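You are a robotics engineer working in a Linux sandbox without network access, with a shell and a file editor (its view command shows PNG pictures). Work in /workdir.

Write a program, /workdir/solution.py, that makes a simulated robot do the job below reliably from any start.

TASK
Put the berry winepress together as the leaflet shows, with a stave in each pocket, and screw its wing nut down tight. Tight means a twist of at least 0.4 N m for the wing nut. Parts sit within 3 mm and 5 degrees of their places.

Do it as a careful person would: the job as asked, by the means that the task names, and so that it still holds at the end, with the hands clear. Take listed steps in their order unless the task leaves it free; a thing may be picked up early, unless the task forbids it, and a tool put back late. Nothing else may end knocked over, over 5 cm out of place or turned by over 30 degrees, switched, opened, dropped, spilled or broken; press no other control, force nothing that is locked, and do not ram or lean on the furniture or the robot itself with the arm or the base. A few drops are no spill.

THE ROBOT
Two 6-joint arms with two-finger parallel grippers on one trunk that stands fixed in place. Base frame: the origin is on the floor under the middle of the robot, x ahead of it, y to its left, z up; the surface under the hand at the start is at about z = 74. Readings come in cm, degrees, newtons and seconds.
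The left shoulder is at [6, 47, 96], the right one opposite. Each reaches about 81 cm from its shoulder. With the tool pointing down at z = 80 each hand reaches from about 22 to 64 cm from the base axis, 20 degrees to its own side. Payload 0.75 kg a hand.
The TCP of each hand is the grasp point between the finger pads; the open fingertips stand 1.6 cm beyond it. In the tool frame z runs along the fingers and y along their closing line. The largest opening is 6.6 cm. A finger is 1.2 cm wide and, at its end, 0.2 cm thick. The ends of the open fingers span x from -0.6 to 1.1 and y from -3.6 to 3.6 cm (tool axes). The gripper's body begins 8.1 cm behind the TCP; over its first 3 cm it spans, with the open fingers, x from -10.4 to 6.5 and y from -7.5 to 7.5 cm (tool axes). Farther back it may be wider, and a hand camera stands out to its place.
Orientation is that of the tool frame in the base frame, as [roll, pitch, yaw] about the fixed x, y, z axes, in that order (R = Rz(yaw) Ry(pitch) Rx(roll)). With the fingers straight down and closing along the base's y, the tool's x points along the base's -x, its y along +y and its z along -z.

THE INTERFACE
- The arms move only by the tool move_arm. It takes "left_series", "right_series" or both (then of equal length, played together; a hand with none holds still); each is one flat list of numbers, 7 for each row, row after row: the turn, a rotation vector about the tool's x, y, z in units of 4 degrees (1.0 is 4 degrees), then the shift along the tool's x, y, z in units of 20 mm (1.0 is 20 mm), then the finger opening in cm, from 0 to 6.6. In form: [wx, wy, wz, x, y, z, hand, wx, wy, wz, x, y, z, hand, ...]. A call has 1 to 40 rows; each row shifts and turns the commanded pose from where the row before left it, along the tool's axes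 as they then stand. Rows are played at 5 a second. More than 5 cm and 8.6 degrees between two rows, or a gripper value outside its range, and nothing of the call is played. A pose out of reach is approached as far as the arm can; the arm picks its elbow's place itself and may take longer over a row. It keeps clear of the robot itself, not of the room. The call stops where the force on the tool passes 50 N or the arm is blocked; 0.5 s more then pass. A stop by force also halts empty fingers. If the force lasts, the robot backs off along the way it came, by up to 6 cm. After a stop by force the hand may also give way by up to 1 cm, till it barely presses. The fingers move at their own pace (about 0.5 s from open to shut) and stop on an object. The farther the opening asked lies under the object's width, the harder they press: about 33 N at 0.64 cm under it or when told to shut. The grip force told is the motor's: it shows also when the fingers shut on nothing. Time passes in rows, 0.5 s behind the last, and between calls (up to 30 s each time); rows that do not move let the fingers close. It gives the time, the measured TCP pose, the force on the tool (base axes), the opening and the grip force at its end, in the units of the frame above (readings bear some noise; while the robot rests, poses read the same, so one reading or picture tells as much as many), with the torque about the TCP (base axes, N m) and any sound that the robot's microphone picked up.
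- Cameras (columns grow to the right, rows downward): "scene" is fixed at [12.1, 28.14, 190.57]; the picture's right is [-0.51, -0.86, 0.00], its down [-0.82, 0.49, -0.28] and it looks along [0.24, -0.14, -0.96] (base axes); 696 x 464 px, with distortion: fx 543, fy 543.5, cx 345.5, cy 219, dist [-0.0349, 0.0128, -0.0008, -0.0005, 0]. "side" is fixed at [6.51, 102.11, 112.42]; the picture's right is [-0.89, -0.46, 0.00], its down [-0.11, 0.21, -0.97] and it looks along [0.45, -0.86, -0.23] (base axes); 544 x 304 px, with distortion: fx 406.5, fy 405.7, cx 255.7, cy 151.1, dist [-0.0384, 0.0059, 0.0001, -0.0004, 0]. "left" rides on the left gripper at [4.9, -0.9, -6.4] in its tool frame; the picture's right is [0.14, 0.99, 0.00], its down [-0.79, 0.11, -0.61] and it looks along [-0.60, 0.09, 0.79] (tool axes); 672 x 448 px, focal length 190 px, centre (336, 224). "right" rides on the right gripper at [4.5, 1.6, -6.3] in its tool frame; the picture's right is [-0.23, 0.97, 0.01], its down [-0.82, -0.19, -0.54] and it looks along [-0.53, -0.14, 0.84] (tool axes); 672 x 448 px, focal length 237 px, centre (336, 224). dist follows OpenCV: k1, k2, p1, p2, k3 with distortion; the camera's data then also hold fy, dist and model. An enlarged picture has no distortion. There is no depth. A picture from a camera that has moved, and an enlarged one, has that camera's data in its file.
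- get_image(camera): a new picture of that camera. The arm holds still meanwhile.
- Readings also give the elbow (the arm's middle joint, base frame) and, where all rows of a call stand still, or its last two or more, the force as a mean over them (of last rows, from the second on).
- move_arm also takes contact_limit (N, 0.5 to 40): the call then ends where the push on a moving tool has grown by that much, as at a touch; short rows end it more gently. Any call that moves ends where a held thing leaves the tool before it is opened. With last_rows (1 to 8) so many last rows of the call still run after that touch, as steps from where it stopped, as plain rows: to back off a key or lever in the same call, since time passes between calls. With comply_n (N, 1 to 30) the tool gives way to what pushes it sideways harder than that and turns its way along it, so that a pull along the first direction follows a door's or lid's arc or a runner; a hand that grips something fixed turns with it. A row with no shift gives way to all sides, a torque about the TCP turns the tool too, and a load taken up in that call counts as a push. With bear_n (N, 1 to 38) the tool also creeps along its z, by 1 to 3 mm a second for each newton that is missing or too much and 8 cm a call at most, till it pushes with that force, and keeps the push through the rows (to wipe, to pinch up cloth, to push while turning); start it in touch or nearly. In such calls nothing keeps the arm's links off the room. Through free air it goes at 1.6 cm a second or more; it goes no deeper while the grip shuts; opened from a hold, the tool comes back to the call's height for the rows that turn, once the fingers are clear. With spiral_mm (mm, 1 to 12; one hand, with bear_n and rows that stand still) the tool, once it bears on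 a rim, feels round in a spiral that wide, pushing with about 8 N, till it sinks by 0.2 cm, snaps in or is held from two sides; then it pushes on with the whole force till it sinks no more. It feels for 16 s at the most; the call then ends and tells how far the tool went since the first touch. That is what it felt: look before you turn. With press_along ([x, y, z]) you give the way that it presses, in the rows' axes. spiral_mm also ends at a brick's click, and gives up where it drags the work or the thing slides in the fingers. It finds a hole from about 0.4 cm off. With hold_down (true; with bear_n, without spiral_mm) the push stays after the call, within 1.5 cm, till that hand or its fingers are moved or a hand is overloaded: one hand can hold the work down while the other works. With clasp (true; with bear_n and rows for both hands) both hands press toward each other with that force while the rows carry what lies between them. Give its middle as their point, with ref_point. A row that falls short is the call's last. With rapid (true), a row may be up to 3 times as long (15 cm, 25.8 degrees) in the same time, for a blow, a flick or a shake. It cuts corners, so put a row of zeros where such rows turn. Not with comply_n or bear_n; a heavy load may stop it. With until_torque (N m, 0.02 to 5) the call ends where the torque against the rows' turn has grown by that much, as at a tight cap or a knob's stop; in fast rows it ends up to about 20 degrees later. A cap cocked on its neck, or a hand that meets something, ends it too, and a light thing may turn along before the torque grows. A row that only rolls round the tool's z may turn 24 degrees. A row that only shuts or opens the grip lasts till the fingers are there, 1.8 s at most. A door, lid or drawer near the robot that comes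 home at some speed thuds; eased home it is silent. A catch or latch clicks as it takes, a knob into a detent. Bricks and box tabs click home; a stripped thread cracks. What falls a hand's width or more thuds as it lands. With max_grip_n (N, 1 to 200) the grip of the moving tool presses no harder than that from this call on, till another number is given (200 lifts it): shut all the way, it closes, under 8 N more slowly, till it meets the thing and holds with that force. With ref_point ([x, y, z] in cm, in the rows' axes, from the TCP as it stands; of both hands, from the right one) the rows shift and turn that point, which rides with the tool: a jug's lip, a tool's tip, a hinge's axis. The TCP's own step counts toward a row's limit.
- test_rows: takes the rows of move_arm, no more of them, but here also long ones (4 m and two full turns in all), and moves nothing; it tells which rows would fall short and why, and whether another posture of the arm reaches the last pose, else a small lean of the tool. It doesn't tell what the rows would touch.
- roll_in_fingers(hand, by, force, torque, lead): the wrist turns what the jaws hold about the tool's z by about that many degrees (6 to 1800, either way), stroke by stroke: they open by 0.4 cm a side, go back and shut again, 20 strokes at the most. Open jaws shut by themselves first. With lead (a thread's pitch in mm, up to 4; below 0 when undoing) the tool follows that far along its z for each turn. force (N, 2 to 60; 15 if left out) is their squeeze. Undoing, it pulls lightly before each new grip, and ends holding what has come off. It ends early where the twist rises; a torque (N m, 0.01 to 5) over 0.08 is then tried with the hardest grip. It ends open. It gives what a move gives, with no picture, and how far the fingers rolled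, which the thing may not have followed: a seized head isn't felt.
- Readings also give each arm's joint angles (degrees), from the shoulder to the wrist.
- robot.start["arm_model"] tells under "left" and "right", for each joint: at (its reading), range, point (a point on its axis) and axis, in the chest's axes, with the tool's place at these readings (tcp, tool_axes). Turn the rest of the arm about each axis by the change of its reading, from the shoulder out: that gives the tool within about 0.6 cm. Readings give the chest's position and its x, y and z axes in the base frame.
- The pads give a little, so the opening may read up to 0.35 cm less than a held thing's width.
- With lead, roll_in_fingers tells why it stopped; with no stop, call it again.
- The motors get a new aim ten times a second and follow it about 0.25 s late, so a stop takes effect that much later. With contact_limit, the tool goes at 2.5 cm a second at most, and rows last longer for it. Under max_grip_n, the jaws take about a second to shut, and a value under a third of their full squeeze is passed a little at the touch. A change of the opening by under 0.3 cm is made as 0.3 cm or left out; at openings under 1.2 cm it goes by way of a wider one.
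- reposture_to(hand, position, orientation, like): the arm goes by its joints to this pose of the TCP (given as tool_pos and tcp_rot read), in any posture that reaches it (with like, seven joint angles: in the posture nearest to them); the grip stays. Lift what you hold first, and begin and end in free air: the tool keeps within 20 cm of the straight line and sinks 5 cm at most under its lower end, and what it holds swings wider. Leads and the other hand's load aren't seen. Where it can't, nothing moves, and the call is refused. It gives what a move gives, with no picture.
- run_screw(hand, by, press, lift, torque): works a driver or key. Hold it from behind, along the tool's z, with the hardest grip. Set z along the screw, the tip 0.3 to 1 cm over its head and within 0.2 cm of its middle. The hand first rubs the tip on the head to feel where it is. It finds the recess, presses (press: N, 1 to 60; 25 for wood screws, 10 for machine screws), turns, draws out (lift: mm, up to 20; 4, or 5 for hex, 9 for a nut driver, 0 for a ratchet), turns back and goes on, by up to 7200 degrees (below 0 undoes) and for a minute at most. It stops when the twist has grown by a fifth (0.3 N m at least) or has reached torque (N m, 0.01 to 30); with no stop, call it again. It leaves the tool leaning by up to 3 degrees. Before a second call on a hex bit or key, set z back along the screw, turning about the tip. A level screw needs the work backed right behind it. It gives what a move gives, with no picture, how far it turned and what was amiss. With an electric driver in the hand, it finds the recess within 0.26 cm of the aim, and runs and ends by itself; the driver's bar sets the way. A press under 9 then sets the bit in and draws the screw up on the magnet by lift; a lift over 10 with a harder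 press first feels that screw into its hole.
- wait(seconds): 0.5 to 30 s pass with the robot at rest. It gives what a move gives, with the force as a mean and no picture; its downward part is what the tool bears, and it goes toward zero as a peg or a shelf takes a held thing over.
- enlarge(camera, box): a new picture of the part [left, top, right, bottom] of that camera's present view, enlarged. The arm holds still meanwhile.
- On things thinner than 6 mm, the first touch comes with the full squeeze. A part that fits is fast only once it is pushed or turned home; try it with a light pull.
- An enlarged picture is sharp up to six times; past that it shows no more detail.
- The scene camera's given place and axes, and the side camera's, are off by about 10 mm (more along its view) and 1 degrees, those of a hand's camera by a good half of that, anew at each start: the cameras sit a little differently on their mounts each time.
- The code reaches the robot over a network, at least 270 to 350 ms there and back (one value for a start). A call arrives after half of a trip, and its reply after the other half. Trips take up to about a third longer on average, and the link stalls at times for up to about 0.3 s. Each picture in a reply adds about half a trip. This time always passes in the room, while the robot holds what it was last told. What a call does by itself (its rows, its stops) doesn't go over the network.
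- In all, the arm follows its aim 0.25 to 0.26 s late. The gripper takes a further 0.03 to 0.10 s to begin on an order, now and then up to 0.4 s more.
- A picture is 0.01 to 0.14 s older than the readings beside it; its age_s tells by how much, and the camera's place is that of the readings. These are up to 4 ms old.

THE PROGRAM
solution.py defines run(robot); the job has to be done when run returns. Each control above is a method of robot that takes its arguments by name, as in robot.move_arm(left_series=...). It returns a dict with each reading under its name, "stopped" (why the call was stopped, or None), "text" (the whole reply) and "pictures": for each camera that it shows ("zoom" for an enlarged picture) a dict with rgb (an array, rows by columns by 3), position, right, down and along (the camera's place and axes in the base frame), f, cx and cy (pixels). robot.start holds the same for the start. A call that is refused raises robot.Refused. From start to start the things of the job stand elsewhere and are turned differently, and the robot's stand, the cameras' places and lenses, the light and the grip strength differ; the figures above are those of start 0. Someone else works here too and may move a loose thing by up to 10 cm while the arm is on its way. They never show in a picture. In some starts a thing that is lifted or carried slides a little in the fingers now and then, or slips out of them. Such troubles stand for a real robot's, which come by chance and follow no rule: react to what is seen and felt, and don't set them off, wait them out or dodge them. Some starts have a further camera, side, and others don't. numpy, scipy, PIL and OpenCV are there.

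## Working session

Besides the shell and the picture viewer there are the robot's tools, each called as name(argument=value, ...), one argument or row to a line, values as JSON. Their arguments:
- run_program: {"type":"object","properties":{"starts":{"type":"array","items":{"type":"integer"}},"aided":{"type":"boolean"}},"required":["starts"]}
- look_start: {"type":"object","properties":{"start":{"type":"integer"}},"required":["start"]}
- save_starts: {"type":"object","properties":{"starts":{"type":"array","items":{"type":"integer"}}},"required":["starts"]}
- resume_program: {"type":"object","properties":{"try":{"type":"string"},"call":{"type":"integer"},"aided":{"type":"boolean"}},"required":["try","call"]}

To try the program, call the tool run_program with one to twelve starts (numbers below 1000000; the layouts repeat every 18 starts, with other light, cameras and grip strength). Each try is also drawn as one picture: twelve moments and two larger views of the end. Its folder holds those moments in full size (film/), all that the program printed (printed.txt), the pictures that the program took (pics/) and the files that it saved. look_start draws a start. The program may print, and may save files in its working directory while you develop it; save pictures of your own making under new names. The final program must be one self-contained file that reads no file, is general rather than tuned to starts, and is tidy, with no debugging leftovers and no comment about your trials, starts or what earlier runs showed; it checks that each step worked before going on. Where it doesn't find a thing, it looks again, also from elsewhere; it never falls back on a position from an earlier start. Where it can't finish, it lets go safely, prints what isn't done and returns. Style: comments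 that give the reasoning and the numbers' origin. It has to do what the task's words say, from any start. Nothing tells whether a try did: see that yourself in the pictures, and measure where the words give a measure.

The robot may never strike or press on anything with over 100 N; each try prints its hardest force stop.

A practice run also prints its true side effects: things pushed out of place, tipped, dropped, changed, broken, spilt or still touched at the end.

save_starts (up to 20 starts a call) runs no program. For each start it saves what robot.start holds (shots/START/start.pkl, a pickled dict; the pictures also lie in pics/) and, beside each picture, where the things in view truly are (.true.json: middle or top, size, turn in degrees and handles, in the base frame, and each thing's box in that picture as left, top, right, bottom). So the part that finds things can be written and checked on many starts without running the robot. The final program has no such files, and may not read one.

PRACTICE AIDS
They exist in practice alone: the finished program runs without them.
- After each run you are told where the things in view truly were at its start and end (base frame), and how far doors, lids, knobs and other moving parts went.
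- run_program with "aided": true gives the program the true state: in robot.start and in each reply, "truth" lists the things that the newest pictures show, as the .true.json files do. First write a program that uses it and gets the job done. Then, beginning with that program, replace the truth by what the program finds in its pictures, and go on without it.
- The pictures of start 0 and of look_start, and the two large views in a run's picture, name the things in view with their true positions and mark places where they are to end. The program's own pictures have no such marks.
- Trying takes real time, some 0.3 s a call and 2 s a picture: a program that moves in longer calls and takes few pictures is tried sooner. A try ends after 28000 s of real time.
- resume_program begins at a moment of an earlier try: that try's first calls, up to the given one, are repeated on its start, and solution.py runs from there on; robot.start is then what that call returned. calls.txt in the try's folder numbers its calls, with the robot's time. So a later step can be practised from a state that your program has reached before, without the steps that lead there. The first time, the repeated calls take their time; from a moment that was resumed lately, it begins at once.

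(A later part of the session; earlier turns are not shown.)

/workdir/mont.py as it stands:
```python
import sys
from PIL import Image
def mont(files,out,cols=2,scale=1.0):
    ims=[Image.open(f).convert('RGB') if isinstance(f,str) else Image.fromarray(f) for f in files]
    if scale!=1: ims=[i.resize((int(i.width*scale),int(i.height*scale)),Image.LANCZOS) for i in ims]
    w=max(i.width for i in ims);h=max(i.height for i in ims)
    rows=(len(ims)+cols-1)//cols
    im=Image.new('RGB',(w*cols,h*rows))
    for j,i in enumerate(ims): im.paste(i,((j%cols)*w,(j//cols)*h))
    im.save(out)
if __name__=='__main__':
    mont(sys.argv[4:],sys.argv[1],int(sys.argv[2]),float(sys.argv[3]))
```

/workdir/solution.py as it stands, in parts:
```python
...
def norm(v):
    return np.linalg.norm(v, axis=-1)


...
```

run_program(
  starts=[168,169,170,171,172,173,174,175,176,177,178,182],
)

```text
start 168: the program ran to its end; ended at 1645 s after 765 calls; force stops 0; side effects: none; picture: runs/079_start168/film.png
truly, at the start (base frame, cm): stave middle [25.8, 46.9, 77.8], turned 105.0 degrees; stave middle [26.8, 43.1, 77.8], turned -74.0 degrees; stave middle [27.8, 39.3, 77.8], turned 105.0 degrees; stave middle [28.8, 35.5, 77.8], turned 103.0 degrees; stave middle [29.8, 31.7, 77.8], turned 101.0 degrees; stave middle [37.8, -0.8, 77.8], turned 45.0 degrees; stave middle [35.0, -3.6, 77.8], turned 45.0 degrees; stave middle [32.2, -6.4, 77.8], turned 45.0 degrees; stave middle [29.5, -9.2, 77.8], turned 45.0 degrees; stave middle [26.7, -12.0, 77.8], turned 42.0 degrees; drain disc middle [40.9, 57.4, 74.0], turned -84.0 degrees; pressing plate middle [57.6, -7.3, 74.9], turned 170.0 degrees; spacer block middle [29.1, -29.1, 74.4], turned -80.0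 degrees; thrust collar middle [41.4, 4.3, 73.7], turned 166.0 degrees; hoop middle [46.8, 26.4, 74.9], turned 142.0 degrees; wing nut middle [56.8, 7.5, 74.8], turned -8.0 degrees
truly, at the end (base frame, cm): stave middle [47.6, 13.3, 80.4], turned -110.0 degrees; stave middle [40.3, 19.0, 80.4], turned -146.0 degrees; stave middle [42.9, 10.0, 80.4], turned -2.0 degrees; stave middle [38.3, 16.6, 80.4], turned 70.0 degrees; stave middle [40.0, 10.9, 80.4], turned -38.0 degrees; stave middle [46.0, 18.9, 80.4], turned 142.0 degrees; stave middle [47.8, 16.3, 80.4], turned 106.0 degrees; stave middle [45.8, 10.9, 80.4], turned -146.0 degrees; stave middle [43.1, 19.8, 80.4], turned -2.0 degrees; stave middle [38.3, 13.5, 80.4], turned 106.0 degrees; drain disc middle [43.0, 15.0, 79.5], turned 170.0 degrees; pressing plate middle [43.0, 15.0, 82.2], turned 169.0 degrees; spacer block middle [43.0, 15.0, 85.2], turned -170.0 degrees; thrust collar middle [43.0, 14.8, 87.1], turned 134.0 degrees; hoop middle [42.9, 15.0, 84.8], turned -92.0 degrees; wing nut middle [43.0, 14.9, 89.4], turned -48.0 degrees
The press is together and its nut is tight.

start 169: the program ran to its end; ended at 1918 s after 893 calls; force stops 0; side effects: none; picture: runs/079_start169/film.png
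truly, at the start (base frame, cm): stave middle [46.4, 26.4, 78.5], turned -74.0 degrees; stave middle [47.4, 22.5, 78.5], turned 106.0 degrees; stave middle [48.5, 18.7, 78.5], turned 106.0 degrees; stave middle [49.6, 14.8, 78.5], turned 106.0 degrees; stave middle [50.7, 11.0, 78.5], turned 106.0 degrees; stave middle [47.9, -28.1, 78.5], turned 65.0 degrees; stave middle [46.2, -31.8, 78.5], turned 65.0 degrees; stave middle [44.5, -35.4, 78.5], turned -112.0 degrees; stave middle [42.8, -39.0, 78.5], turned 65.0 degrees; stave middle [41.2, -42.6, 78.5], turned 65.0 degrees; drain disc middle [49.6, 39.0, 74.6], turned 133.0 degrees; pressing plate middle [63.8, -25.8, 75.5], turned 5.0 degrees; spacer block middle [31.2, -34.8, 75.0], turned 67.0 degrees; thrust collar middle [71.0, -37.7, 74.3], turned -106.0 degrees; hoop middle [39.4, 1.1, 75.5], turned -49.0 degrees; wing nut middle [46.8, -19.4, 75.4], turned -120.0 degrees
truly, at the end (base frame, cm): stave middle [51.4, -4.2, 81.1], turned -81.0 degrees; stave middle [57.1, 1.6, 81.1], turned 171.0 degrees; stave middle [52.9, -6.9, 81.1], turned 135.0 degrees; stave middle [59.8, 0.1, 81.1], turned 135.0 degrees; stave middle [54.1, 1.1, 81.1], turned 27.0 degrees; stave middle [61.3, -2.6, 81.1], turned 99.0 degrees; stave middle [55.6, -8.3, 81.1], turned -9.0 degrees; stave middle [58.7, -7.8, 81.1], turned 27.0 degrees; stave middle [60.8, -5.6, 81.1], turned 63.0 degrees; stave middle [51.9, -1.1, 81.1], turned 63.0 degrees; drain disc middle [56.4, -3.4, 80.2], turned -145.0 degrees; pressing plate middle [56.4, -3.3, 82.9], turned -3.0 degrees; spacer block middle [56.4, -3.3, 86.0], turned 179.0 degrees; thrust collar middle [56.3, -3.3, 87.9], turned -126.0 degrees; hoop middle [56.3, -3.6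, 85.6], turned -100.0 degrees; wing nut middle [56.3, -3.4, 90.2], turned 52.0 degrees
The press is together and its nut is tight.

start 170: the program ran to its end; ended at 2056 s after 948 calls; force stops 0; side effects: none; picture: runs/079_start170/film.png
truly, at the start (base frame, cm): stave middle [38.8, 39.3, 78.7], turned 80.0 degrees; stave middle [38.2, 35.3, 78.7], turned -97.0 degrees; stave middle [37.5, 31.3, 78.7], turned 80.0 degrees; stave middle [36.8, 27.3, 78.7], turned 80.0 degrees; stave middle [36.1, 23.3, 78.7], turned 80.0 degrees; stave middle [34.1, -1.4, 78.7], turned -128.0 degrees; stave middle [31.4, -4.4, 78.7], turned 49.0 degrees; stave middle [28.7, -7.5, 78.7], turned 49.0 degrees; stave middle [26.0, -10.5, 78.7], turned 49.0 degrees; stave middle [23.3, -13.6, 78.7], turned -128.0 degrees; drain disc middle [52.5, 41.5, 74.7], turned 3.0 degrees; pressing plate middle [35.0, 13.1, 75.6], turned 89.0 degrees; spacer block middle [69.1, -22.9, 75.1], turned 39.0 degrees; thrust collar middle [25.5, -37.2, 74.4], turned 147.0 degrees; hoop middle [56.3, 24.0, 75.6], turned 154.0 degrees; wing nut middle [39.9, -49.1, 75.5], turned 135.0 degrees
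truly, at the end (base frame, cm): stave middle [51.8, 0.3, 81.3], turned 95.0 degrees; stave middle [44.8, 4.7, 81.3], turned -158.0 degrees; stave middle [50.6, 3.3, 81.3], turned -50.0 degrees; stave middle [41.7, -0.3, 81.3], turned -86.0 degrees; stave middle [48.0, 5.0, 81.3], turned -14.0 degrees; stave middle [51.1, -2.6, 81.3], turned -122.0 degrees; stave middle [48.6, -4.7, 81.3], turned 21.0 degrees; stave middle [42.5, 2.7, 81.3], turned 59.0 degrees; stave middle [45.5, -4.9, 81.3], turned 166.0 degrees; stave middle [42.9, -3.2, 81.3], turned 130.0 degrees; drain disc middle [46.7, 0.0, 80.4], turned 20.0 degrees; pressing plate middle [46.8, 0.0, 83.1], turned -29.0 degrees; spacer block middle [46.8, 0.1, 86.3], turned 116.0 degrees; thrust collar middle [46.8, 0.1, 88.2], turned 71.0 degrees; hoop middle [46.8, 0.2, 85.9], turned 76.0 degrees; wing nut middle [46.7, 0.0, 90.6], turned 29.0 degrees
A step did not work: the right arm does not reach.
The press is together and its nut is tight.

start 171: the program ran to its end; ended at 1922 s after 914 calls; force stops 0; side effects: none; picture: runs/079_start171/film.png
truly, at the start (base frame, cm): stave middle [34.6, 15.6, 78.9], turned 69.0 degrees; stave middle [33.3, 12.2, 78.9], turned 69.0 degrees; stave middle [32.0, 8.7, 78.9], turned 69.0 degrees; stave middle [30.7, 5.2, 78.9], turned 69.0 degrees; stave middle [29.3, 1.7, 78.9], turned 69.0 degrees; stave middle [24.3, -22.0, 78.9], turned 98.0 degrees; stave middle [24.8, -25.7, 78.9], turned 98.0 degrees; stave middle [25.3, -29.4, 78.9], turned 98.0 degrees; stave middle [25.9, -33.1, 78.9], turned 98.0 degrees; stave middle [26.4, -36.8, 78.9], turned 98.0 degrees; drain disc middle [56.2, -22.6, 75.2], turned 88.0 degrees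; pressing plate middle [33.3, -10.1, 76.1], turned -1.0 degrees; spacer block middle [59.6, 28.7, 75.6], turned 128.0 degrees; thrust collar middle [40.4, -27.2, 74.9], turned -133.0 degrees; hoop middle [48.0, 8.0, 76.1], turned 13.0 degrees; wing nut middle [64.8, -51.9, 76.0], turned -14.0 degrees
truly, at the end (base frame, cm): stave middle [49.1, -6.6, 81.3], turned 141.0 degrees; stave middle [50.6, -9.0, 81.3], turned 105.0 degrees; stave middle [48.7, -14.1, 81.3], turned 33.0 degrees; stave middle [41.8, -8.5, 81.3], turned 69.0 degrees; stave middle [45.9, -14.9, 81.3], turned -3.0 degrees; stave middle [43.6, -6.4, 81.3], turned -147.0 degrees; stave middle [43.2, -13.8, 81.3], turned 141.0 degrees; stave middle [41.7, -11.4, 81.3], turned -75.0 degrees; stave middle [50.5, -11.8, 81.3], turned -111.0 degrees; stave middle [46.4, -5.6, 81.3], turned 177.0 degrees; drain disc middle [46.1, -10.2, 80.4], turned 115.0 degrees; pressing plate middle [46.2, -10.2, 83.0], turned 12.0 degrees; spacer block middle [46.2, -10.2, 85.9], turned 155.0 degrees; thrust collar middle [46.1, -10.2, 87.6], turned -31.0 degrees; hoop middle [46.2, -10.3, 85.5], turned 87.0 degrees; wing nut middle [46.1, -10.2, 89.8], turned -7.0 degrees
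A step did not work: stopped in row 13 (right hand): the held thing left the tool.
A step did not work: the hoop was no longer in its place.
The press is together and its nut is tight.

start 172: the program ran to its end; ended at 1860 s after 837 calls; force stops 0; side effects: none; picture: runs/079_start172/film.png
truly, at the start (base frame, cm): stave middle [37.7, 29.5, 79.5], turned 84.0 degrees; stave middle [37.3, 25.7, 79.5], turned 84.0 degrees; stave middle [37.0, 21.9, 79.5], turned 84.0 degrees; stave middle [36.6, 18.1, 79.5], turned 84.0 degrees; stave middle [36.2, 14.3, 79.5], turned 84.0 degrees; stave middle [37.0, -11.9, 79.5], turned 77.0 degrees; stave middle [36.1, -15.6, 79.5], turned 77.0 degrees; stave middle [35.3, -19.3, 79.5], turned 77.0 degrees; stave middle [34.4, -23.0, 79.5], turned 77.0 degrees; stave middle [33.6, -26.7, 79.5], turned 77.0 degrees; drain disc middle [66.0, -15.6, 75.8], turned -133.0 degrees; pressing plate middle [38.3, -1.5, 76.7], turned -6.0 degrees; spacer block middle [57.7, 33.5, 76.2], turned 100.0 degrees; thrust collar middle [59.6, -32.5, 75.5], turned 14.0 degrees; hoop middle [54.4, 15.1, 76.7], turned 150.0 degrees; wing nut middle [39.2, -42.5, 76.6], turned -179.0 degrees
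truly, at the end (base frame, cm): stave middle [50.7, -2.9, 82.0], turned -80.0 degrees; stave middle [58.7, 1.4, 82.0], turned -44.0 degrees; stave middle [56.1, 2.7, 82.0], turned -8.0 degrees; stave middle [52.1, -5.5, 82.0], turned -44.0 degrees; stave middle [59.7, -4.1, 82.0], turned 64.0 degrees; stave middle [60.1, -1.2, 82.0], turned 100.0 degrees; stave middle [54.7, -6.8, 82.0], turned -8.0 degrees; stave middle [57.6, -6.2, 82.0], turned -153.0 degrees; stave middle [51.1, 0.0, 82.0], turned -116.0 degrees; stave middle [53.1, 2.1, 82.0], turned -151.0 degrees; drain disc middle [55.3, -2.1, 81.2], turned -67.0 degrees; pressing plate middle [55.3, -2.0, 83.7], turned -59.0 degrees; spacer block middle [55.5, -2.1, 86.7], turned -9.0 degrees; thrust collar middle [55.5, -2.1, 88.5], turned -39.0 degrees; hoop middle [55.4, -2.1, 86.4], turned 82.0 degrees; wing nut middle [55.4, -2.0, 90.6], turned -68.0 degrees
The press is together and its nut is tight.

start 173: the program ran to its end; ended at 1870 s after 870 calls; force stops 0; side effects: none; picture: runs/079_start173/film.png
truly, at the start (base frame, cm): stave middle [45.7, 29.0, 77.9], turned 87.0 degrees; stave middle [45.2, 25.2, 77.9], turned 83.0 degrees; stave middle [44.8, 21.4, 77.9], turned 83.0 degrees; stave middle [44.3, 17.5, 77.9], turned 83.0 degrees; stave middle [43.9, 13.7, 77.9], turned 83.0 degrees; stave middle [47.2, -13.8, 77.9], turned 105.0 degrees; stave middle [48.2, -17.5, 77.9], turned 105.0 degrees; stave middle [49.2, -21.2, 77.9], turned 105.0 degrees; stave middle [50.1, -25.0, 77.9], turned 105.0 degrees; stave middle [51.1, -28.7, 77.9], turned 105.0 degrees; drain disc middle [63.3, -23.1, 74.2], turned 29.0 degrees; pressing plate middle [41.2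, 4.1, 75.0], turned -127.0 degrees; spacer block middle [56.4, 45.7, 74.6], turned 59.0 degrees; thrust collar middle [49.7, -43.1, 73.9], turned 162.0 degrees; hoop middle [65.7, 14.7, 75.0], turned -167.0 degrees; wing nut middle [42.4, -39.3, 74.9], turned -116.0 degrees
truly, at the end (base frame, cm): stave middle [54.9, 0.5, 80.4], turned 138.0 degrees; stave middle [62.9, 5.0, 80.4], turned 102.0 degrees; stave middle [61.4, 7.5, 80.4], turned 138.0 degrees; stave middle [53.4, 3.0, 80.4], turned 102.0 degrees; stave middle [58.7, 8.8, 80.4], turned 174.0 degrees; stave middle [55.8, 8.1, 80.4], turned 30.0 degrees; stave middle [60.6, -0.1, 80.4], turned 30.0 degrees; stave middle [53.8, 6.0, 80.4], turned 66.0 degrees; stave middle [57.7, -0.6, 80.4], turned -6.0 degrees; stave middle [62.6, 2.0, 80.4], turned 66.0 degrees; drain disc middle [58.2, 4.1, 79.6], turned -8.0 degrees; pressing plate middle [58.1, 4.1, 82.2], turned -112.0 degrees; spacer block middle [58.1, 4.0, 85.1], turned -68.0 degrees; thrust collar middle [58.3, 4.1, 87.0], turned 111.0 degrees; hoop middle [58.1, 4.1, 84.8], turned -96.0 degrees; wing nut middle [58.2, 4.0, 89.2], turned -112.0 degrees
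A step did not work: the pressing plate was no longer in its place.
The press is together and its nut is tight.

start 174: the program ran to its end; ended at 1852 s after 854 calls; force stops 0; side effects: none; picture: runs/079_start174/film.png
truly, at the start (base frame, cm): stave middle [34.4, 25.7, 77.8], turned 92.0 degrees; stave middle [34.6, 21.9, 77.8], turned 91.0 degrees; stave middle [34.7, 18.0, 77.8], turned -84.0 degrees; stave middle [34.9, 14.2, 77.8], turned -88.0 degrees; stave middle [35.0, 10.4, 77.8], turned 92.0 degrees; stave middle [30.3, -10.6, 77.8], turned 86.0 degrees; stave middle [30.0, -14.4, 77.8], turned 86.0 degrees; stave middle [29.7, -18.3, 77.8], turned -98.0 degrees; stave middle [29.4, -22.1, 77.8], turned 86.0 degrees; stave middle [29.1, -25.9, 77.8], turned 86.0 degrees; drain disc middle [39.1, 38.4, 74.0], turned -12.0 degrees; pressing plate middle [55.9, 18.0, 74.9], turned -141.0 degrees; spacer block middle [38.1, -48.7, 74.4], turned -147.0 degrees; thrust collar middle [37.0, -35.2, 73.7], turned -102.0 degrees; hoop middle [53.9, -17.2, 74.9], turned 132.0 degrees; wing nut middle [69.5, -26.0, 74.8], turned 112.0 degrees
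truly, at the end (base frame, cm): stave middle [53.1, 2.2, 80.2], turned -42.0 degrees; stave middle [45.2, -2.3, 80.3], turned -77.0 degrees; stave middle [50.3, 3.4, 80.2], turned 174.0 degrees; stave middle [46.6, -4.9, 80.2], turned -42.0 degrees; stave middle [47.5, 2.8, 80.2], turned 30.0 degrees; stave middle [54.5, -0.4, 80.2], turned 102.0 degrees; stave middle [45.5, 0.6, 80.2], turned -115.0 degrees; stave middle [52.2, -5.5, 80.2], turned 30.0 degrees; stave middle [49.3, -6.1, 80.2], turned 174.0 degrees; stave middle [54.2, -3.3, 80.2], turned -114.0 degrees; drain disc middle [49.8, -1.3, 79.4], turned -163.0 degrees; pressing plate middle [49.8, -1.4, 82.0], turned -179.0 degrees; spacer block middle [49.8, -1.3, 84.9], turned 161.0 degrees; thrust collar middle [49.9, -1.3, 86.8], turned 177.0 degrees; hoop middle [49.9, -1.4, 84.6], turned 84.0 degrees; wing nut middle [49.9, -1.3, 89.0], turned 178.0 degrees
The press is together and its nut is tight.

start 175: the program ran to its end; ended at 2090 s after 1009 calls; force stops 0; side effects: none; picture: runs/079_start175/film.png
truly, at the start (base frame, cm): stave middle [33.8, 41.5, 78.4], turned 95.0 degrees; stave middle [34.1, 37.3, 78.4], turned 95.0 degrees; stave middle [34.4, 33.1, 78.4], turned 95.0 degrees; stave middle [34.8, 28.9, 78.4], turned 95.0 degrees; stave middle [35.1, 24.6, 78.4], turned 95.0 degrees; stave middle [41.7, -6.1, 78.4], turned 89.0 degrees; stave middle [41.7, -10.3, 78.4], turned 89.0 degrees; stave middle [41.6, -14.6, 78.4], turned 90.0 degrees; stave middle [41.5, -18.8, 78.4], turned 89.0 degrees; stave middle [41.4, -23.1, 78.4], turned 89.0 degrees; drain disc middle [48.6, 58.0, 74.2], turned 16.0 degrees; pressing plate middle [36.7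, 14.4, 75.2], turned 145.0 degrees; spacer block middle [67.4, -39.7, 74.7], turned 110.0 degrees; thrust collar middle [61.8, -7.9, 73.9], turned -102.0 degrees; hoop middle [57.0, 30.3, 75.2], turned -25.0 degrees; wing nut middle [51.9, -6.6, 75.1], turned -69.0 degrees
truly, at the end (base frame, cm): stave middle [53.5, 5.5, 81.1], turned -28.0 degrees; stave middle [55.2, 15.5, 81.1], turned 7.0 degrees; stave middle [51.2, 7.9, 81.1], turned -64.0 degrees; stave middle [58.4, 14.9, 81.1], turned -29.0 degrees; stave middle [52.2, 14.1, 81.1], turned 44.0 degrees; stave middle [61.1, 9.4, 81.1], turned 80.0 degrees; stave middle [60.6, 12.5, 81.1], turned 116.0 degrees; stave middle [50.7, 11.2, 81.1], turned 80.0 degrees; stave middle [59.6, 6.4, 81.1], turned 44.0 degrees; stave middle [56.6, 5.0, 81.1], turned 8.0 degrees; drain disc middle [55.9, 10.2, 80.2], turned -96.0 degrees; pressing plate middle [56.0, 10.1, 83.0], turned -88.0 degrees; spacer block middle [55.8, 10.2, 86.3], turned -152.0 degrees; thrust collar middle [56.0, 10.2, 88.3], turned 40.0 degrees; hoop middle [55.7, 10.2, 85.9], turned -82.0 degrees; wing nut middle [55.9, 10.2, 90.8], turned -56.0 degrees
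A step did not work: the fingers missed the hoop.
A step did not work: the hoop was no longer in its place.
The press is together and its nut is tight.

start 176: the program ran to its end; ended at 1872 s after 914 calls; force stops 0; side effects: none; picture: runs/079_start176/film.png
truly, at the start (base frame, cm): stave middle [39.5, 22.9, 78.8], turned 90.0 degrees; stave middle [39.5, 18.8, 78.8], turned 90.0 degrees; stave middle [39.6, 14.7, 78.8], turned 90.0 degrees; stave middle [39.6, 10.5, 78.8], turned 90.0 degrees; stave middle [39.6, 6.4, 78.8], turned 90.0 degrees; stave middle [30.7, -24.0, 78.8], turned 75.0 degrees; stave middle [29.6, -27.9, 78.8], turned 75.0 degrees; stave middle [28.6, -31.9, 78.8], turned 75.0 degrees; stave middle [27.6, -35.9, 78.8], turned 75.0 degrees; stave middle [26.5, -39.9, 78.8], turned 75.0 degrees; drain disc middle [63.0, 30.0, 74.8], turned -164.0 degrees; pressing plate middle [54.0, 9.9, 75.7], turned -143.0 degrees; spacer block middle [55.5, -19.1, 75.2], turned -10.0 degrees; thrust collar middle [65.9, -20.6, 74.5], turned -98.0 degrees; hoop middle [58.3, -37.4, 75.7], turned -117.0 degrees; wing nut middle [34.3, -2.0, 75.6], turned 26.0 degrees
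truly, at the end (base frame, cm): stave middle [53.6, -1.3, 81.5], turned 169.0 degrees; stave middle [56.4, -2.8, 81.5], turned 133.0 degrees; stave middle [48.8, -9.8, 81.5], turned 133.0 degrees; stave middle [57.0, -8.9, 81.5], turned 61.0 degrees; stave middle [57.7, -5.7, 81.5], turned 96.0 degrees; stave middle [48.1, -3.9, 81.5], turned -119.0 degrees; stave middle [54.8, -11.1, 81.5], turned -155.0 degrees; stave middle [47.5, -7.0, 81.5], turned -83.0 degrees; stave middle [51.6, -11.4, 81.5], turned 170.0 degrees; stave middle [50.4, -1.7, 81.5], turned -156.0 degrees; drain disc middle [52.7, -6.3, 80.6], turned -140.0 degrees; pressing plate middle [52.6, -6.3, 83.3], turned -75.0 degrees; spacer block middle [52.7, -6.3, 86.5], turned -84.0 degrees; thrust collar middle [52.6, -6.3, 88.5], turned -59.0 degrees; hoop middle [52.5, -6.3, 86.1], turned -100.0 degrees; wing nut middle [52.6, -6.4, 90.9], turned -51.0 degrees
A step did not work: the fingers missed the thrust collar.
A step did not work: the thrust collar was no longer in its place.
The press is together and its nut is tight.

start 177: the program ran to its end; ended at 1736 s after 838 calls; force stops 0; side effects: none; picture: runs/079_start177/film.png
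truly, at the start (base frame, cm): stave middle [34.5, 16.0, 78.5], turned -92.0 degrees; stave middle [34.3, 11.8, 78.5], turned -90.0 degrees; stave middle [34.2, 7.6, 78.5], turned 88.0 degrees; stave middle [34.0, 3.4, 78.5], turned 88.0 degrees; stave middle [33.8, -0.8, 78.5], turned 88.0 degrees; stave middle [31.9, -27.6, 78.5], turned -98.0 degrees; stave middle [31.3, -31.8, 78.5], turned 82.0 degrees; stave middle [30.7, -36.0, 78.5], turned 82.0 degrees; stave middle [30.2, -40.1, 78.5], turned 82.0 degrees; stave middle [29.6, -44.3, 78.5], turned 82.0 degrees; drain disc middle [47.7, 17.6, 74.4], turned 43.0 degrees; pressing plate middle [42.2, -25.9, 75.4], turned 179.0 degrees; spacer block middle [56.0, -20.3, 74.8], turned -4.0 degrees; thrust collar middle [54.2, -46.0, 74.1], turned -56.0 degrees; hoop middle [27.1, -12.7, 75.4], turned -24.0 degrees; wing nut middle [65.3, -45.4, 75.3], turned 20.0 degrees
truly, at the end (base frame, cm): stave middle [50.9, -6.5, 81.3], turned -38.0 degrees; stave middle [52.7, -12.4, 81.3], turned -110.0 degrees; stave middle [47.9, -5.4, 81.3], turned -3.0 degrees; stave middle [42.8, -8.9, 81.3], turned 71.0 degrees; stave middle [47.5, -16.0, 81.3], turned -2.0 degrees; stave middle [44.7, -6.3, 81.3], turned 34.0 degrees; stave middle [42.6, -12.2, 81.3], turned -74.0 degrees; stave middle [50.6, -15.1, 81.3], turned -146.0 degrees; stave middle [44.5, -14.8, 81.3], turned 142.0 degrees; stave middle [52.6, -9.3, 81.3], turned -74.0 degrees; drain disc middle [47.8, -10.7, 80.3], turned 85.0 degrees; pressing plate middle [47.6, -10.6, 83.1], turned 42.0 degrees; spacer block middle [47.7, -10.7, 86.4], turned -81.0 degrees; thrust collar middle [47.7, -10.7, 88.4], turned 48.0 degrees; hoop middle [47.6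, -10.8, 86.1], turned -92.0 degrees; wing nut middle [47.7, -10.7, 90.8], turned 1.0 degrees
The press is together and its nut is tight.

start 178: the program ran to its end; ended at 1726 s after 775 calls; force stops 0; side effects: none; picture: runs/079_start178/film.png
truly, at the start (base frame, cm): stave middle [48.4, 26.5, 78.9], turned 100.0 degrees; stave middle [49.0, 22.9, 78.9], turned 97.0 degrees; stave middle [49.7, 19.2, 78.9], turned 100.0 degrees; stave middle [50.4, 15.6, 78.9], turned 100.0 degrees; stave middle [51.0, 11.9, 78.9], turned 100.0 degrees; stave middle [36.1, -10.6, 78.9], turned 80.0 degrees; stave middle [35.5, -14.2, 78.9], turned 80.0 degrees; stave middle [34.8, -17.9, 78.9], turned 80.0 degrees; stave middle [34.1, -21.6, 78.9], turned 80.0 degrees; stave middle [33.5, -25.2, 78.9], turned -102.0 degrees; drain disc middle [50.2, 42.2, 75.3], turned 151.0 degrees; pressing plate middle [64.2, 37.4, 76.1], turned 44.0 degrees; spacer block middle [37.0, 8.0, 75.6], turned -93.0 degrees; thrust collar middle [23.7, -20.3, 75.0], turned -168.0 degrees; hoop middle [46.1, -28.2, 76.1], turned 33.0 degrees; wing nut middle [38.8, -42.2, 76.0], turned -21.0 degrees
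truly, at the end (base frame, cm): stave middle [56.9, 1.6, 81.3], turned 131.0 degrees; stave middle [48.9, -1.8, 81.3], turned 95.0 degrees; stave middle [54.5, 3.1, 81.3], turned 167.0 degrees; stave middle [51.6, 2.8, 81.3], turned 23.0 degrees; stave middle [50.0, -4.4, 81.3], turned 131.0 degrees; stave middle [58.0, -1.0, 81.3], turned 95.0 degrees; stave middle [52.4, -6.0, 81.3], turned -14.0 degrees; stave middle [57.4, -3.8, 81.3], turned -121.0 degrees; stave middle [49.4, 1.0, 81.3], turned -121.0 degrees; stave middle [55.2, -5.7, 81.3], turned 23.0 degrees; drain disc middle [53.5, -1.4, 80.5], turned -177.0 degrees; pressing plate middle [53.5, -1.4, 83.0], turned 77.0 degrees; spacer block middle [53.4, -1.5, 85.9], turned -31.0 degrees; thrust collar middle [53.4, -1.4, 87.6], turned 60.0 degrees; hoop middle [53.6, -1.4, 85.6], turned 77.0 degrees; wing nut middle [53.4, -1.4, 89.8], turned 125.0 degrees
The press is together and its nut is tight.

start 182: the program ran to its end; ended at 1745 s after 812 calls; force stops 0; side effects: none; picture: runs/079_start182/film.png
truly, at the start (base frame, cm): stave middle [45.8, 37.9, 78.2], turned -97.0 degrees; stave middle [45.1, 34.0, 78.2], turned 81.0 degrees; stave middle [44.5, 30.1, 78.2], turned 81.0 degrees; stave middle [43.9, 26.1, 78.2], turned 81.0 degrees; stave middle [43.3, 22.2, 78.2], turned 81.0 degrees; stave middle [42.7, -22.7, 78.2], turned 68.0 degrees; stave middle [41.2, -26.4, 78.2], turned 68.0 degrees; stave middle [39.7, -30.1, 78.2], turned 68.0 degrees; stave middle [38.2, -33.8, 78.2], turned -115.0 degrees; stave middle [36.7, -37.5, 78.2], turned 68.0 degrees; drain disc middle [64.4, 45.5, 74.3], turned 25.0 degrees; pressing plate middle [52.8, -23.8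, 75.2], turned 138.0 degrees; spacer block middle [28.4, -32.5, 74.7], turned -117.0 degrees; thrust collar middle [59.4, -35.5, 74.0], turned -16.0 degrees; hoop middle [58.2, 15.0, 75.2], turned -157.0 degrees; wing nut middle [35.8, -6.6, 75.1], turned 80.0 degrees
truly, at the end (base frame, cm): stave middle [50.0, -7.1, 80.8], turned 133.0 degrees; stave middle [48.7, -4.3, 80.8], turned 97.0 degrees; stave middle [54.7, 1.2, 80.8], turned -11.0 degrees; stave middle [57.3, -0.3, 80.8], turned 133.0 degrees; stave middle [58.5, -3.1, 80.8], turned 97.0 degrees; stave middle [55.7, -8.2, 80.8], turned -155.0 degrees; stave middle [49.3, -1.2, 80.8], turned -119.0 degrees; stave middle [52.7, -8.6, 80.8], turned 169.0 degrees; stave middle [58.0, -6.1, 80.8], turned 60.0 degrees; stave middle [51.5, 0.9, 80.8], turned -155.0 degrees; drain disc middle [53.7, -3.7, 79.9], turned 29.0 degrees; pressing plate middle [53.7, -3.7, 82.6], turned -113.0 degrees; spacer block middle [53.6, -3.7, 85.7], turned 126.0 degrees; thrust collar middle [53.7, -3.6, 87.6], turned 78.0 degrees; hoop middle [53.5, -3.7, 85.3], turned -101.0 degrees; wing nut middle [53.6, -3.7, 89.9], turned 119.0 degrees
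The press is together and its nut is tight.
```

```bash
cd /workdir && cmp solution.py dev/built_079.py && cp solution.py dev/final_079.py && echo "solution.py = tested build"
cat > dev/check079.py <<'EOF'
import numpy as np
D={
168:"47.6 13.3 80.4 -110 40.3 19.0 80.4 -146 42.9 10.0 80.4 -2 38.3 16.6 80.4 70 40.0 10.9 80.4 -38 46.0 18.9 80.4 142 47.8 16.3 80.4 106 45.8 10.9 80.4 -146 43.1 19.8 80.4 -2 38.3 13.5 80.4 106 43.0 15.0 79.5 0 43.0 15.0 82.2 0 43.0 15.0 85.2 0 43.0 14.8 87.1 0 42.9 15.0 84.8 -92 43.0 14.9 89.4 0",
169:"51.4 -4.2 81.1 -81 57.1 1.6 81.1 171 52.9 -6.9 81.1 135 59.8 0.1 81.1 135 54.1 1.1 81.1 27 61.3 -2.6 81.1 99 55.6 -8.3 81.1 -9 58.7 -7.8 81.1 27 60.8 -5.6 81.1 63 51.9 -1.1 81.1 63 56.4 -3.4 80.2 0 56.4 -3.3 82.9 0 56.4 -3.3 86.0 0 56.3 -3.3 87.9 0 56.3 -3.6 85.6 -100 56.3 -3.4 90.2 0",
170:"51.8 0.3 81.3 95 44.8 4.7 81.3 -158 50.6 3.3 81.3 -50 41.7 -0.3 81.3 -86 48.0 5.0 81.3 -14 51.1 -2.6 81.3 -122 48.6 -4.7 81.3 21 42.5 2.7 81.3 59 45.5 -4.9 81.3 166 42.9 -3.2 81.3 130 46.7 0.0 80.4 0 46.8 0.0 83.1 0 46.8 0.1 86.3 0 46.8 0.1 88.2 0 46.8 0.2 85.9 76 46.7 0.0 90.6 0",
171:"49.1 -6.6 81.3 141 50.6 -9.0 81.3 105 48.7 -14.1 81.3 33 41.8 -8.5 81.3 69 45.9 -14.9 81.3 -3 43.6 -6.4 81.3 -147 43.2 -13.8 81.3 141 41.7 -11.4 81.3 -75 50.5 -11.8 81.3 -111 46.4 -5.6 81.3 177 46.1 -10.2 80.4 0 46.2 -10.2 83.0 0 46.2 -10.2 85.9 0 46.1 -10.2 87.6 0 46.2 -10.3 85.5 87 46.1 -10.2 89.8 0",
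172:"50.7 -2.9 82.0 -80 58.7 1.4 82.0 -44 56.1 2.7 82.0 -8 52.1 -5.5 82.0 -44 59.7 -4.1 82.0 64 60.1 -1.2 82.0 100 54.7 -6.8 82.0 -8 57.6 -6.2 82.0 -153 51.1 0.0 82.0 -116 53.1 2.1 82.0 -151 55.3 -2.1 81.2 0 55.3 -2.0 83.7 0 55.5 -2.1 86.7 0 55.5 -2.1 88.5 0 55.4 -2.1 86.4 82 55.4 -2.0 90.6 0",
173:"54.9 0.5 80.4 138 62.9 5.0 80.4 102 61.4 7.5 80.4 138 53.4 3.0 80.4 102 58.7 8.8 80.4 174 55.8 8.1 80.4 30 60.6 -0.1 80.4 30 53.8 6.0 80.4 66 57.7 -0.6 80.4 -6 62.6 2.0 80.4 66 58.2 4.1 79.6 0 58.1 4.1 82.2 0 58.1 4.0 85.1 0 58.3 4.1 87.0 0 58.1 4.1 84.8 -96 58.2 4.0 89.2 0",
174:"53.1 2.2 80.2 -42 45.2 -2.3 80.3 -77 50.3 3.4 80.2 174 46.6 -4.9 80.2 -42 47.5 2.8 80.2 30 54.5 -0.4 80.2 102 45.5 0.6 80.2 -115 52.2 -5.5 80.2 30 49.3 -6.1 80.2 174 54.2 -3.3 80.2 -114 49.8 -1.3 79.4 0 49.8 -1.4 82.0 0 49.8 -1.3 84.9 0 49.9 -1.3 86.8 0 49.9 -1.4 84.6 84 49.9 -1.3 89.0 0",
175:"53.5 5.5 81.1 -28 55.2 15.5 81.1 7 51.2 7.9 81.1 -64 58.4 14.9 81.1 -29 52.2 14.1 81.1 44 61.1 9.4 81.1 80 60.6 12.5 81.1 116 50.7 11.2 81.1 80 59.6 6.4 81.1 44 56.6 5.0 81.1 8 55.9 10.2 80.2 0 56.0 10.1 83.0 0 55.8 10.2 86.3 0 56.0 10.2 88.3 0 55.7 10.2 85.9 -82 55.9 10.2 90.8 0",
176:"53.6 -1.3 81.5 169 56.4 -2.8 81.5 133 48.8 -9.8 81.5 133 57.0 -8.9 81.5 61 57.7 -5.7 81.5 96 48.1 -3.9 81.5 -119 54.8 -11.1 81.5 -155 47.5 -7.0 81.5 -83 51.6 -11.4 81.5 170 50.4 -1.7 81.5 -156 52.7 -6.3 80.6 0 52.6 -6.3 83.3 0 52.7 -6.3 86.5 0 52.6 -6.3 88.5 0 52.5 -6.3 86.1 -100 52.6 -6.4 90.9 0",
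177:"50.9 -6.5 81.3 -38 52.7 -12.4 81.3 -110 47.9 -5.4 81.3 -3 42.8 -8.9 81.3 71 47.5 -16.0 81.3 -2 44.7 -6.3 81.3 34 42.6 -12.2 81.3 -74 50.6 -15.1 81.3 -146 44.5 -14.8 81.3 142 52.6 -9.3 81.3 -74 47.8 -10.7 80.3 0 47.6 -10.6 83.1 0 47.7 -10.7 86.4 0 47.7 -10.7 88.4 0 47.6 -10.8 86.1 -92 47.7 -10.7 90.8 0",
178:"56.9 1.6 81.3 131 48.9 -1.8 81.3 95 54.5 3.1 81.3 167 51.6 2.8 81.3 23 50.0 -4.4 81.3 131 58.0 -1.0 81.3 95 52.4 -6.0 81.3 -14 57.4 -3.8 81.3 -121 49.4 1.0 81.3 -121 55.2 -5.7 81.3 23 53.5 -1.4 80.5 0 53.5 -1.4 83.0 0 53.4 -1.5 85.9 0 53.4 -1.4 87.6 0 53.6 -1.4 85.6 77 53.4 -1.4 89.8 0",
182:"50.0 -7.1 80.8 133 48.7 -4.3 80.8 97 54.7 1.2 80.8 -11 57.3 -0.3 80.8 133 58.5 -3.1 80.8 97 55.7 -8.2 80.8 -155 49.3 -1.2 80.8 -119 52.7 -8.6 80.8 169 58.0 -6.1 80.8 60 51.5 0.9 80.8 -155 53.7 -3.7 79.9 0 53.7 -3.7 82.6 0 53.6 -3.7 85.7 0 53.7 -3.6 87.6 0 53.5 -3.7 85.3 -101 53.6 -3.7 89.9 0"}
w=lambda a,p:(a+p/2)%p-p/2
for k,t in D.items():
    a=np.array(t.split(),float).reshape(16,4); st=a[:10]; c=st[:,:2].mean(0); r=np.linalg.norm(st[:,:2]-c,axis=1).mean(); s=r/5
    yaw=np.median(w(st[:,3],36)); b=np.degrees(np.arctan2(*(st[:,:2]-c).T[::-1])); idx=np.round((b-yaw-18)/36); ang=np.radians(yaw+18+36*idx)
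    es=np.linalg.norm(st[:,:2]-c-r*np.c_[np.cos(ang),np.sin(ang)],axis=1).max()
    z=st[:,2].mean()+s*(np.array([6.52,9.22,12.32,14.22,11.88,16.53])-7.43)
    e=np.linalg.norm(a[10:,:3]-np.c_[np.tile(c,(6,1)),z],axis=1)
    print(k,'pockets',len(set(idx%10)),'stave mm %.1f deg %.0f'%(10*es,abs(w(st[:,3]-yaw,36)).max()),'disc/plate/spacer/collar/hoop/nut mm',(10*e).round(1),'hoop deg %.0f'%w(a[14,3]-yaw-90,180))
EOF
python dev/check079.py; python mont.py /tmp/m.png 4 0.55 $(for d in runs/079_*; do ls $d/pics/*zoom.png | sort -V | tail -1; done)
```

```text
solution.py = tested build
168 pockets 10 stave mm 1.3 deg 0 disc/plate/spacer/collar/hoop/nut mm [0.8 0.9 0.9 1.2 1.4 0.3] hoop deg 0
169 pockets 10 stave mm 1.0 deg 0 disc/plate/spacer/collar/hoop/nut mm [0.5 0.8 0.8 1.  2.5 0.7] hoop deg -1
170 pockets 10 stave mm 0.8 deg 1 disc/plate/spacer/collar/hoop/nut mm [0.6 0.6 1.  0.9 2.  1. ] hoop deg 0
171 pockets 10 stave mm 0.8 deg 0 disc/plate/spacer/collar/hoop/nut mm [0.8 0.6 0.8 0.5 1.3 0.8] hoop deg 0
172 pockets 10 stave mm 0.8 deg 1 disc/plate/spacer/collar/hoop/nut mm [1.2 1.  1.3 1.2 1.7 0.9] hoop deg 0
173 pockets 10 stave mm 1.4 deg 0 disc/plate/spacer/collar/hoop/nut mm [1.1 1.4 0.8 1.7 1.8 0.9] hoop deg 0
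174 pockets 10 stave mm 0.7 deg 1 disc/plate/spacer/collar/hoop/nut mm [0.9 1.  0.7 1.3 1.6 1.3] hoop deg 0
175 pockets 10 stave mm 1.0 deg 1 disc/plate/spacer/collar/hoop/nut mm [0.8 1.7 1.2 1.  2.3 0.8] hoop deg 0
176 pockets 10 stave mm 1.0 deg 1 disc/plate/spacer/collar/hoop/nut mm [1.3 0.7 1.3 0.6 1.1 0.5] hoop deg 1
177 pockets 10 stave mm 1.5 deg 1 disc/plate/spacer/collar/hoop/nut mm [1.3 1.5 0.5 0.5 1.8 0.8] hoop deg 0
178 pockets 10 stave mm 0.8 deg 1 disc/plate/spacer/collar/hoop/nut mm [0.8 0.9 1.2 0.5 2.6 1. ] hoop deg 0
182 pockets 10 stave mm 1.1 deg 1 disc/plate/spacer/collar/hoop/nut mm [0.6 0.6 0.5 1.  1.5 0.5] hoop deg 0
```

View /tmp/m.png

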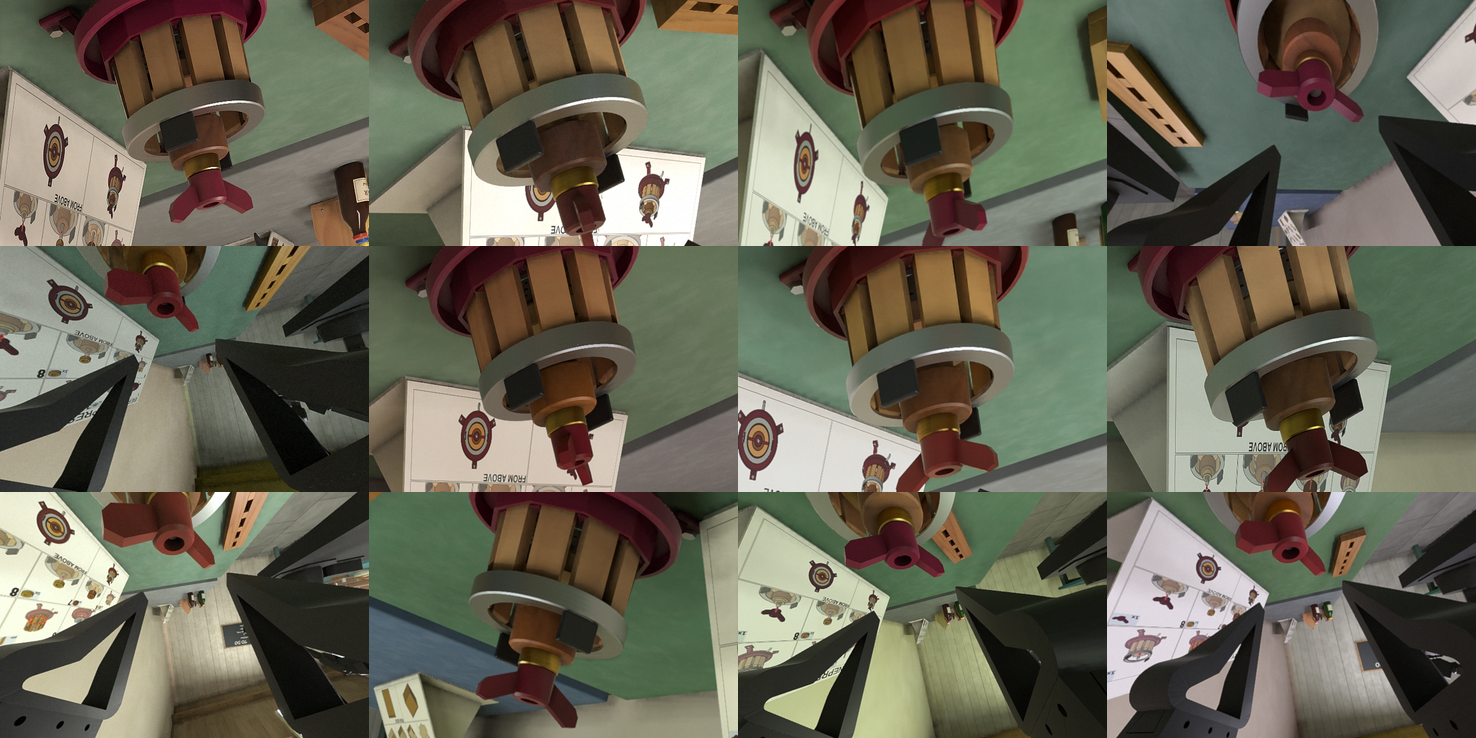

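```bash
cd /workdir && cmp solution.py dev/final_079.py && echo identical && python3 -m py_compile solution.py && echo compiles && wc -l solution.py && grep -nE "open\(|imread|imwrite|np\.load|pickle|truth" solution.py | head
```

```text
identical
compiles
2089 solution.py
```

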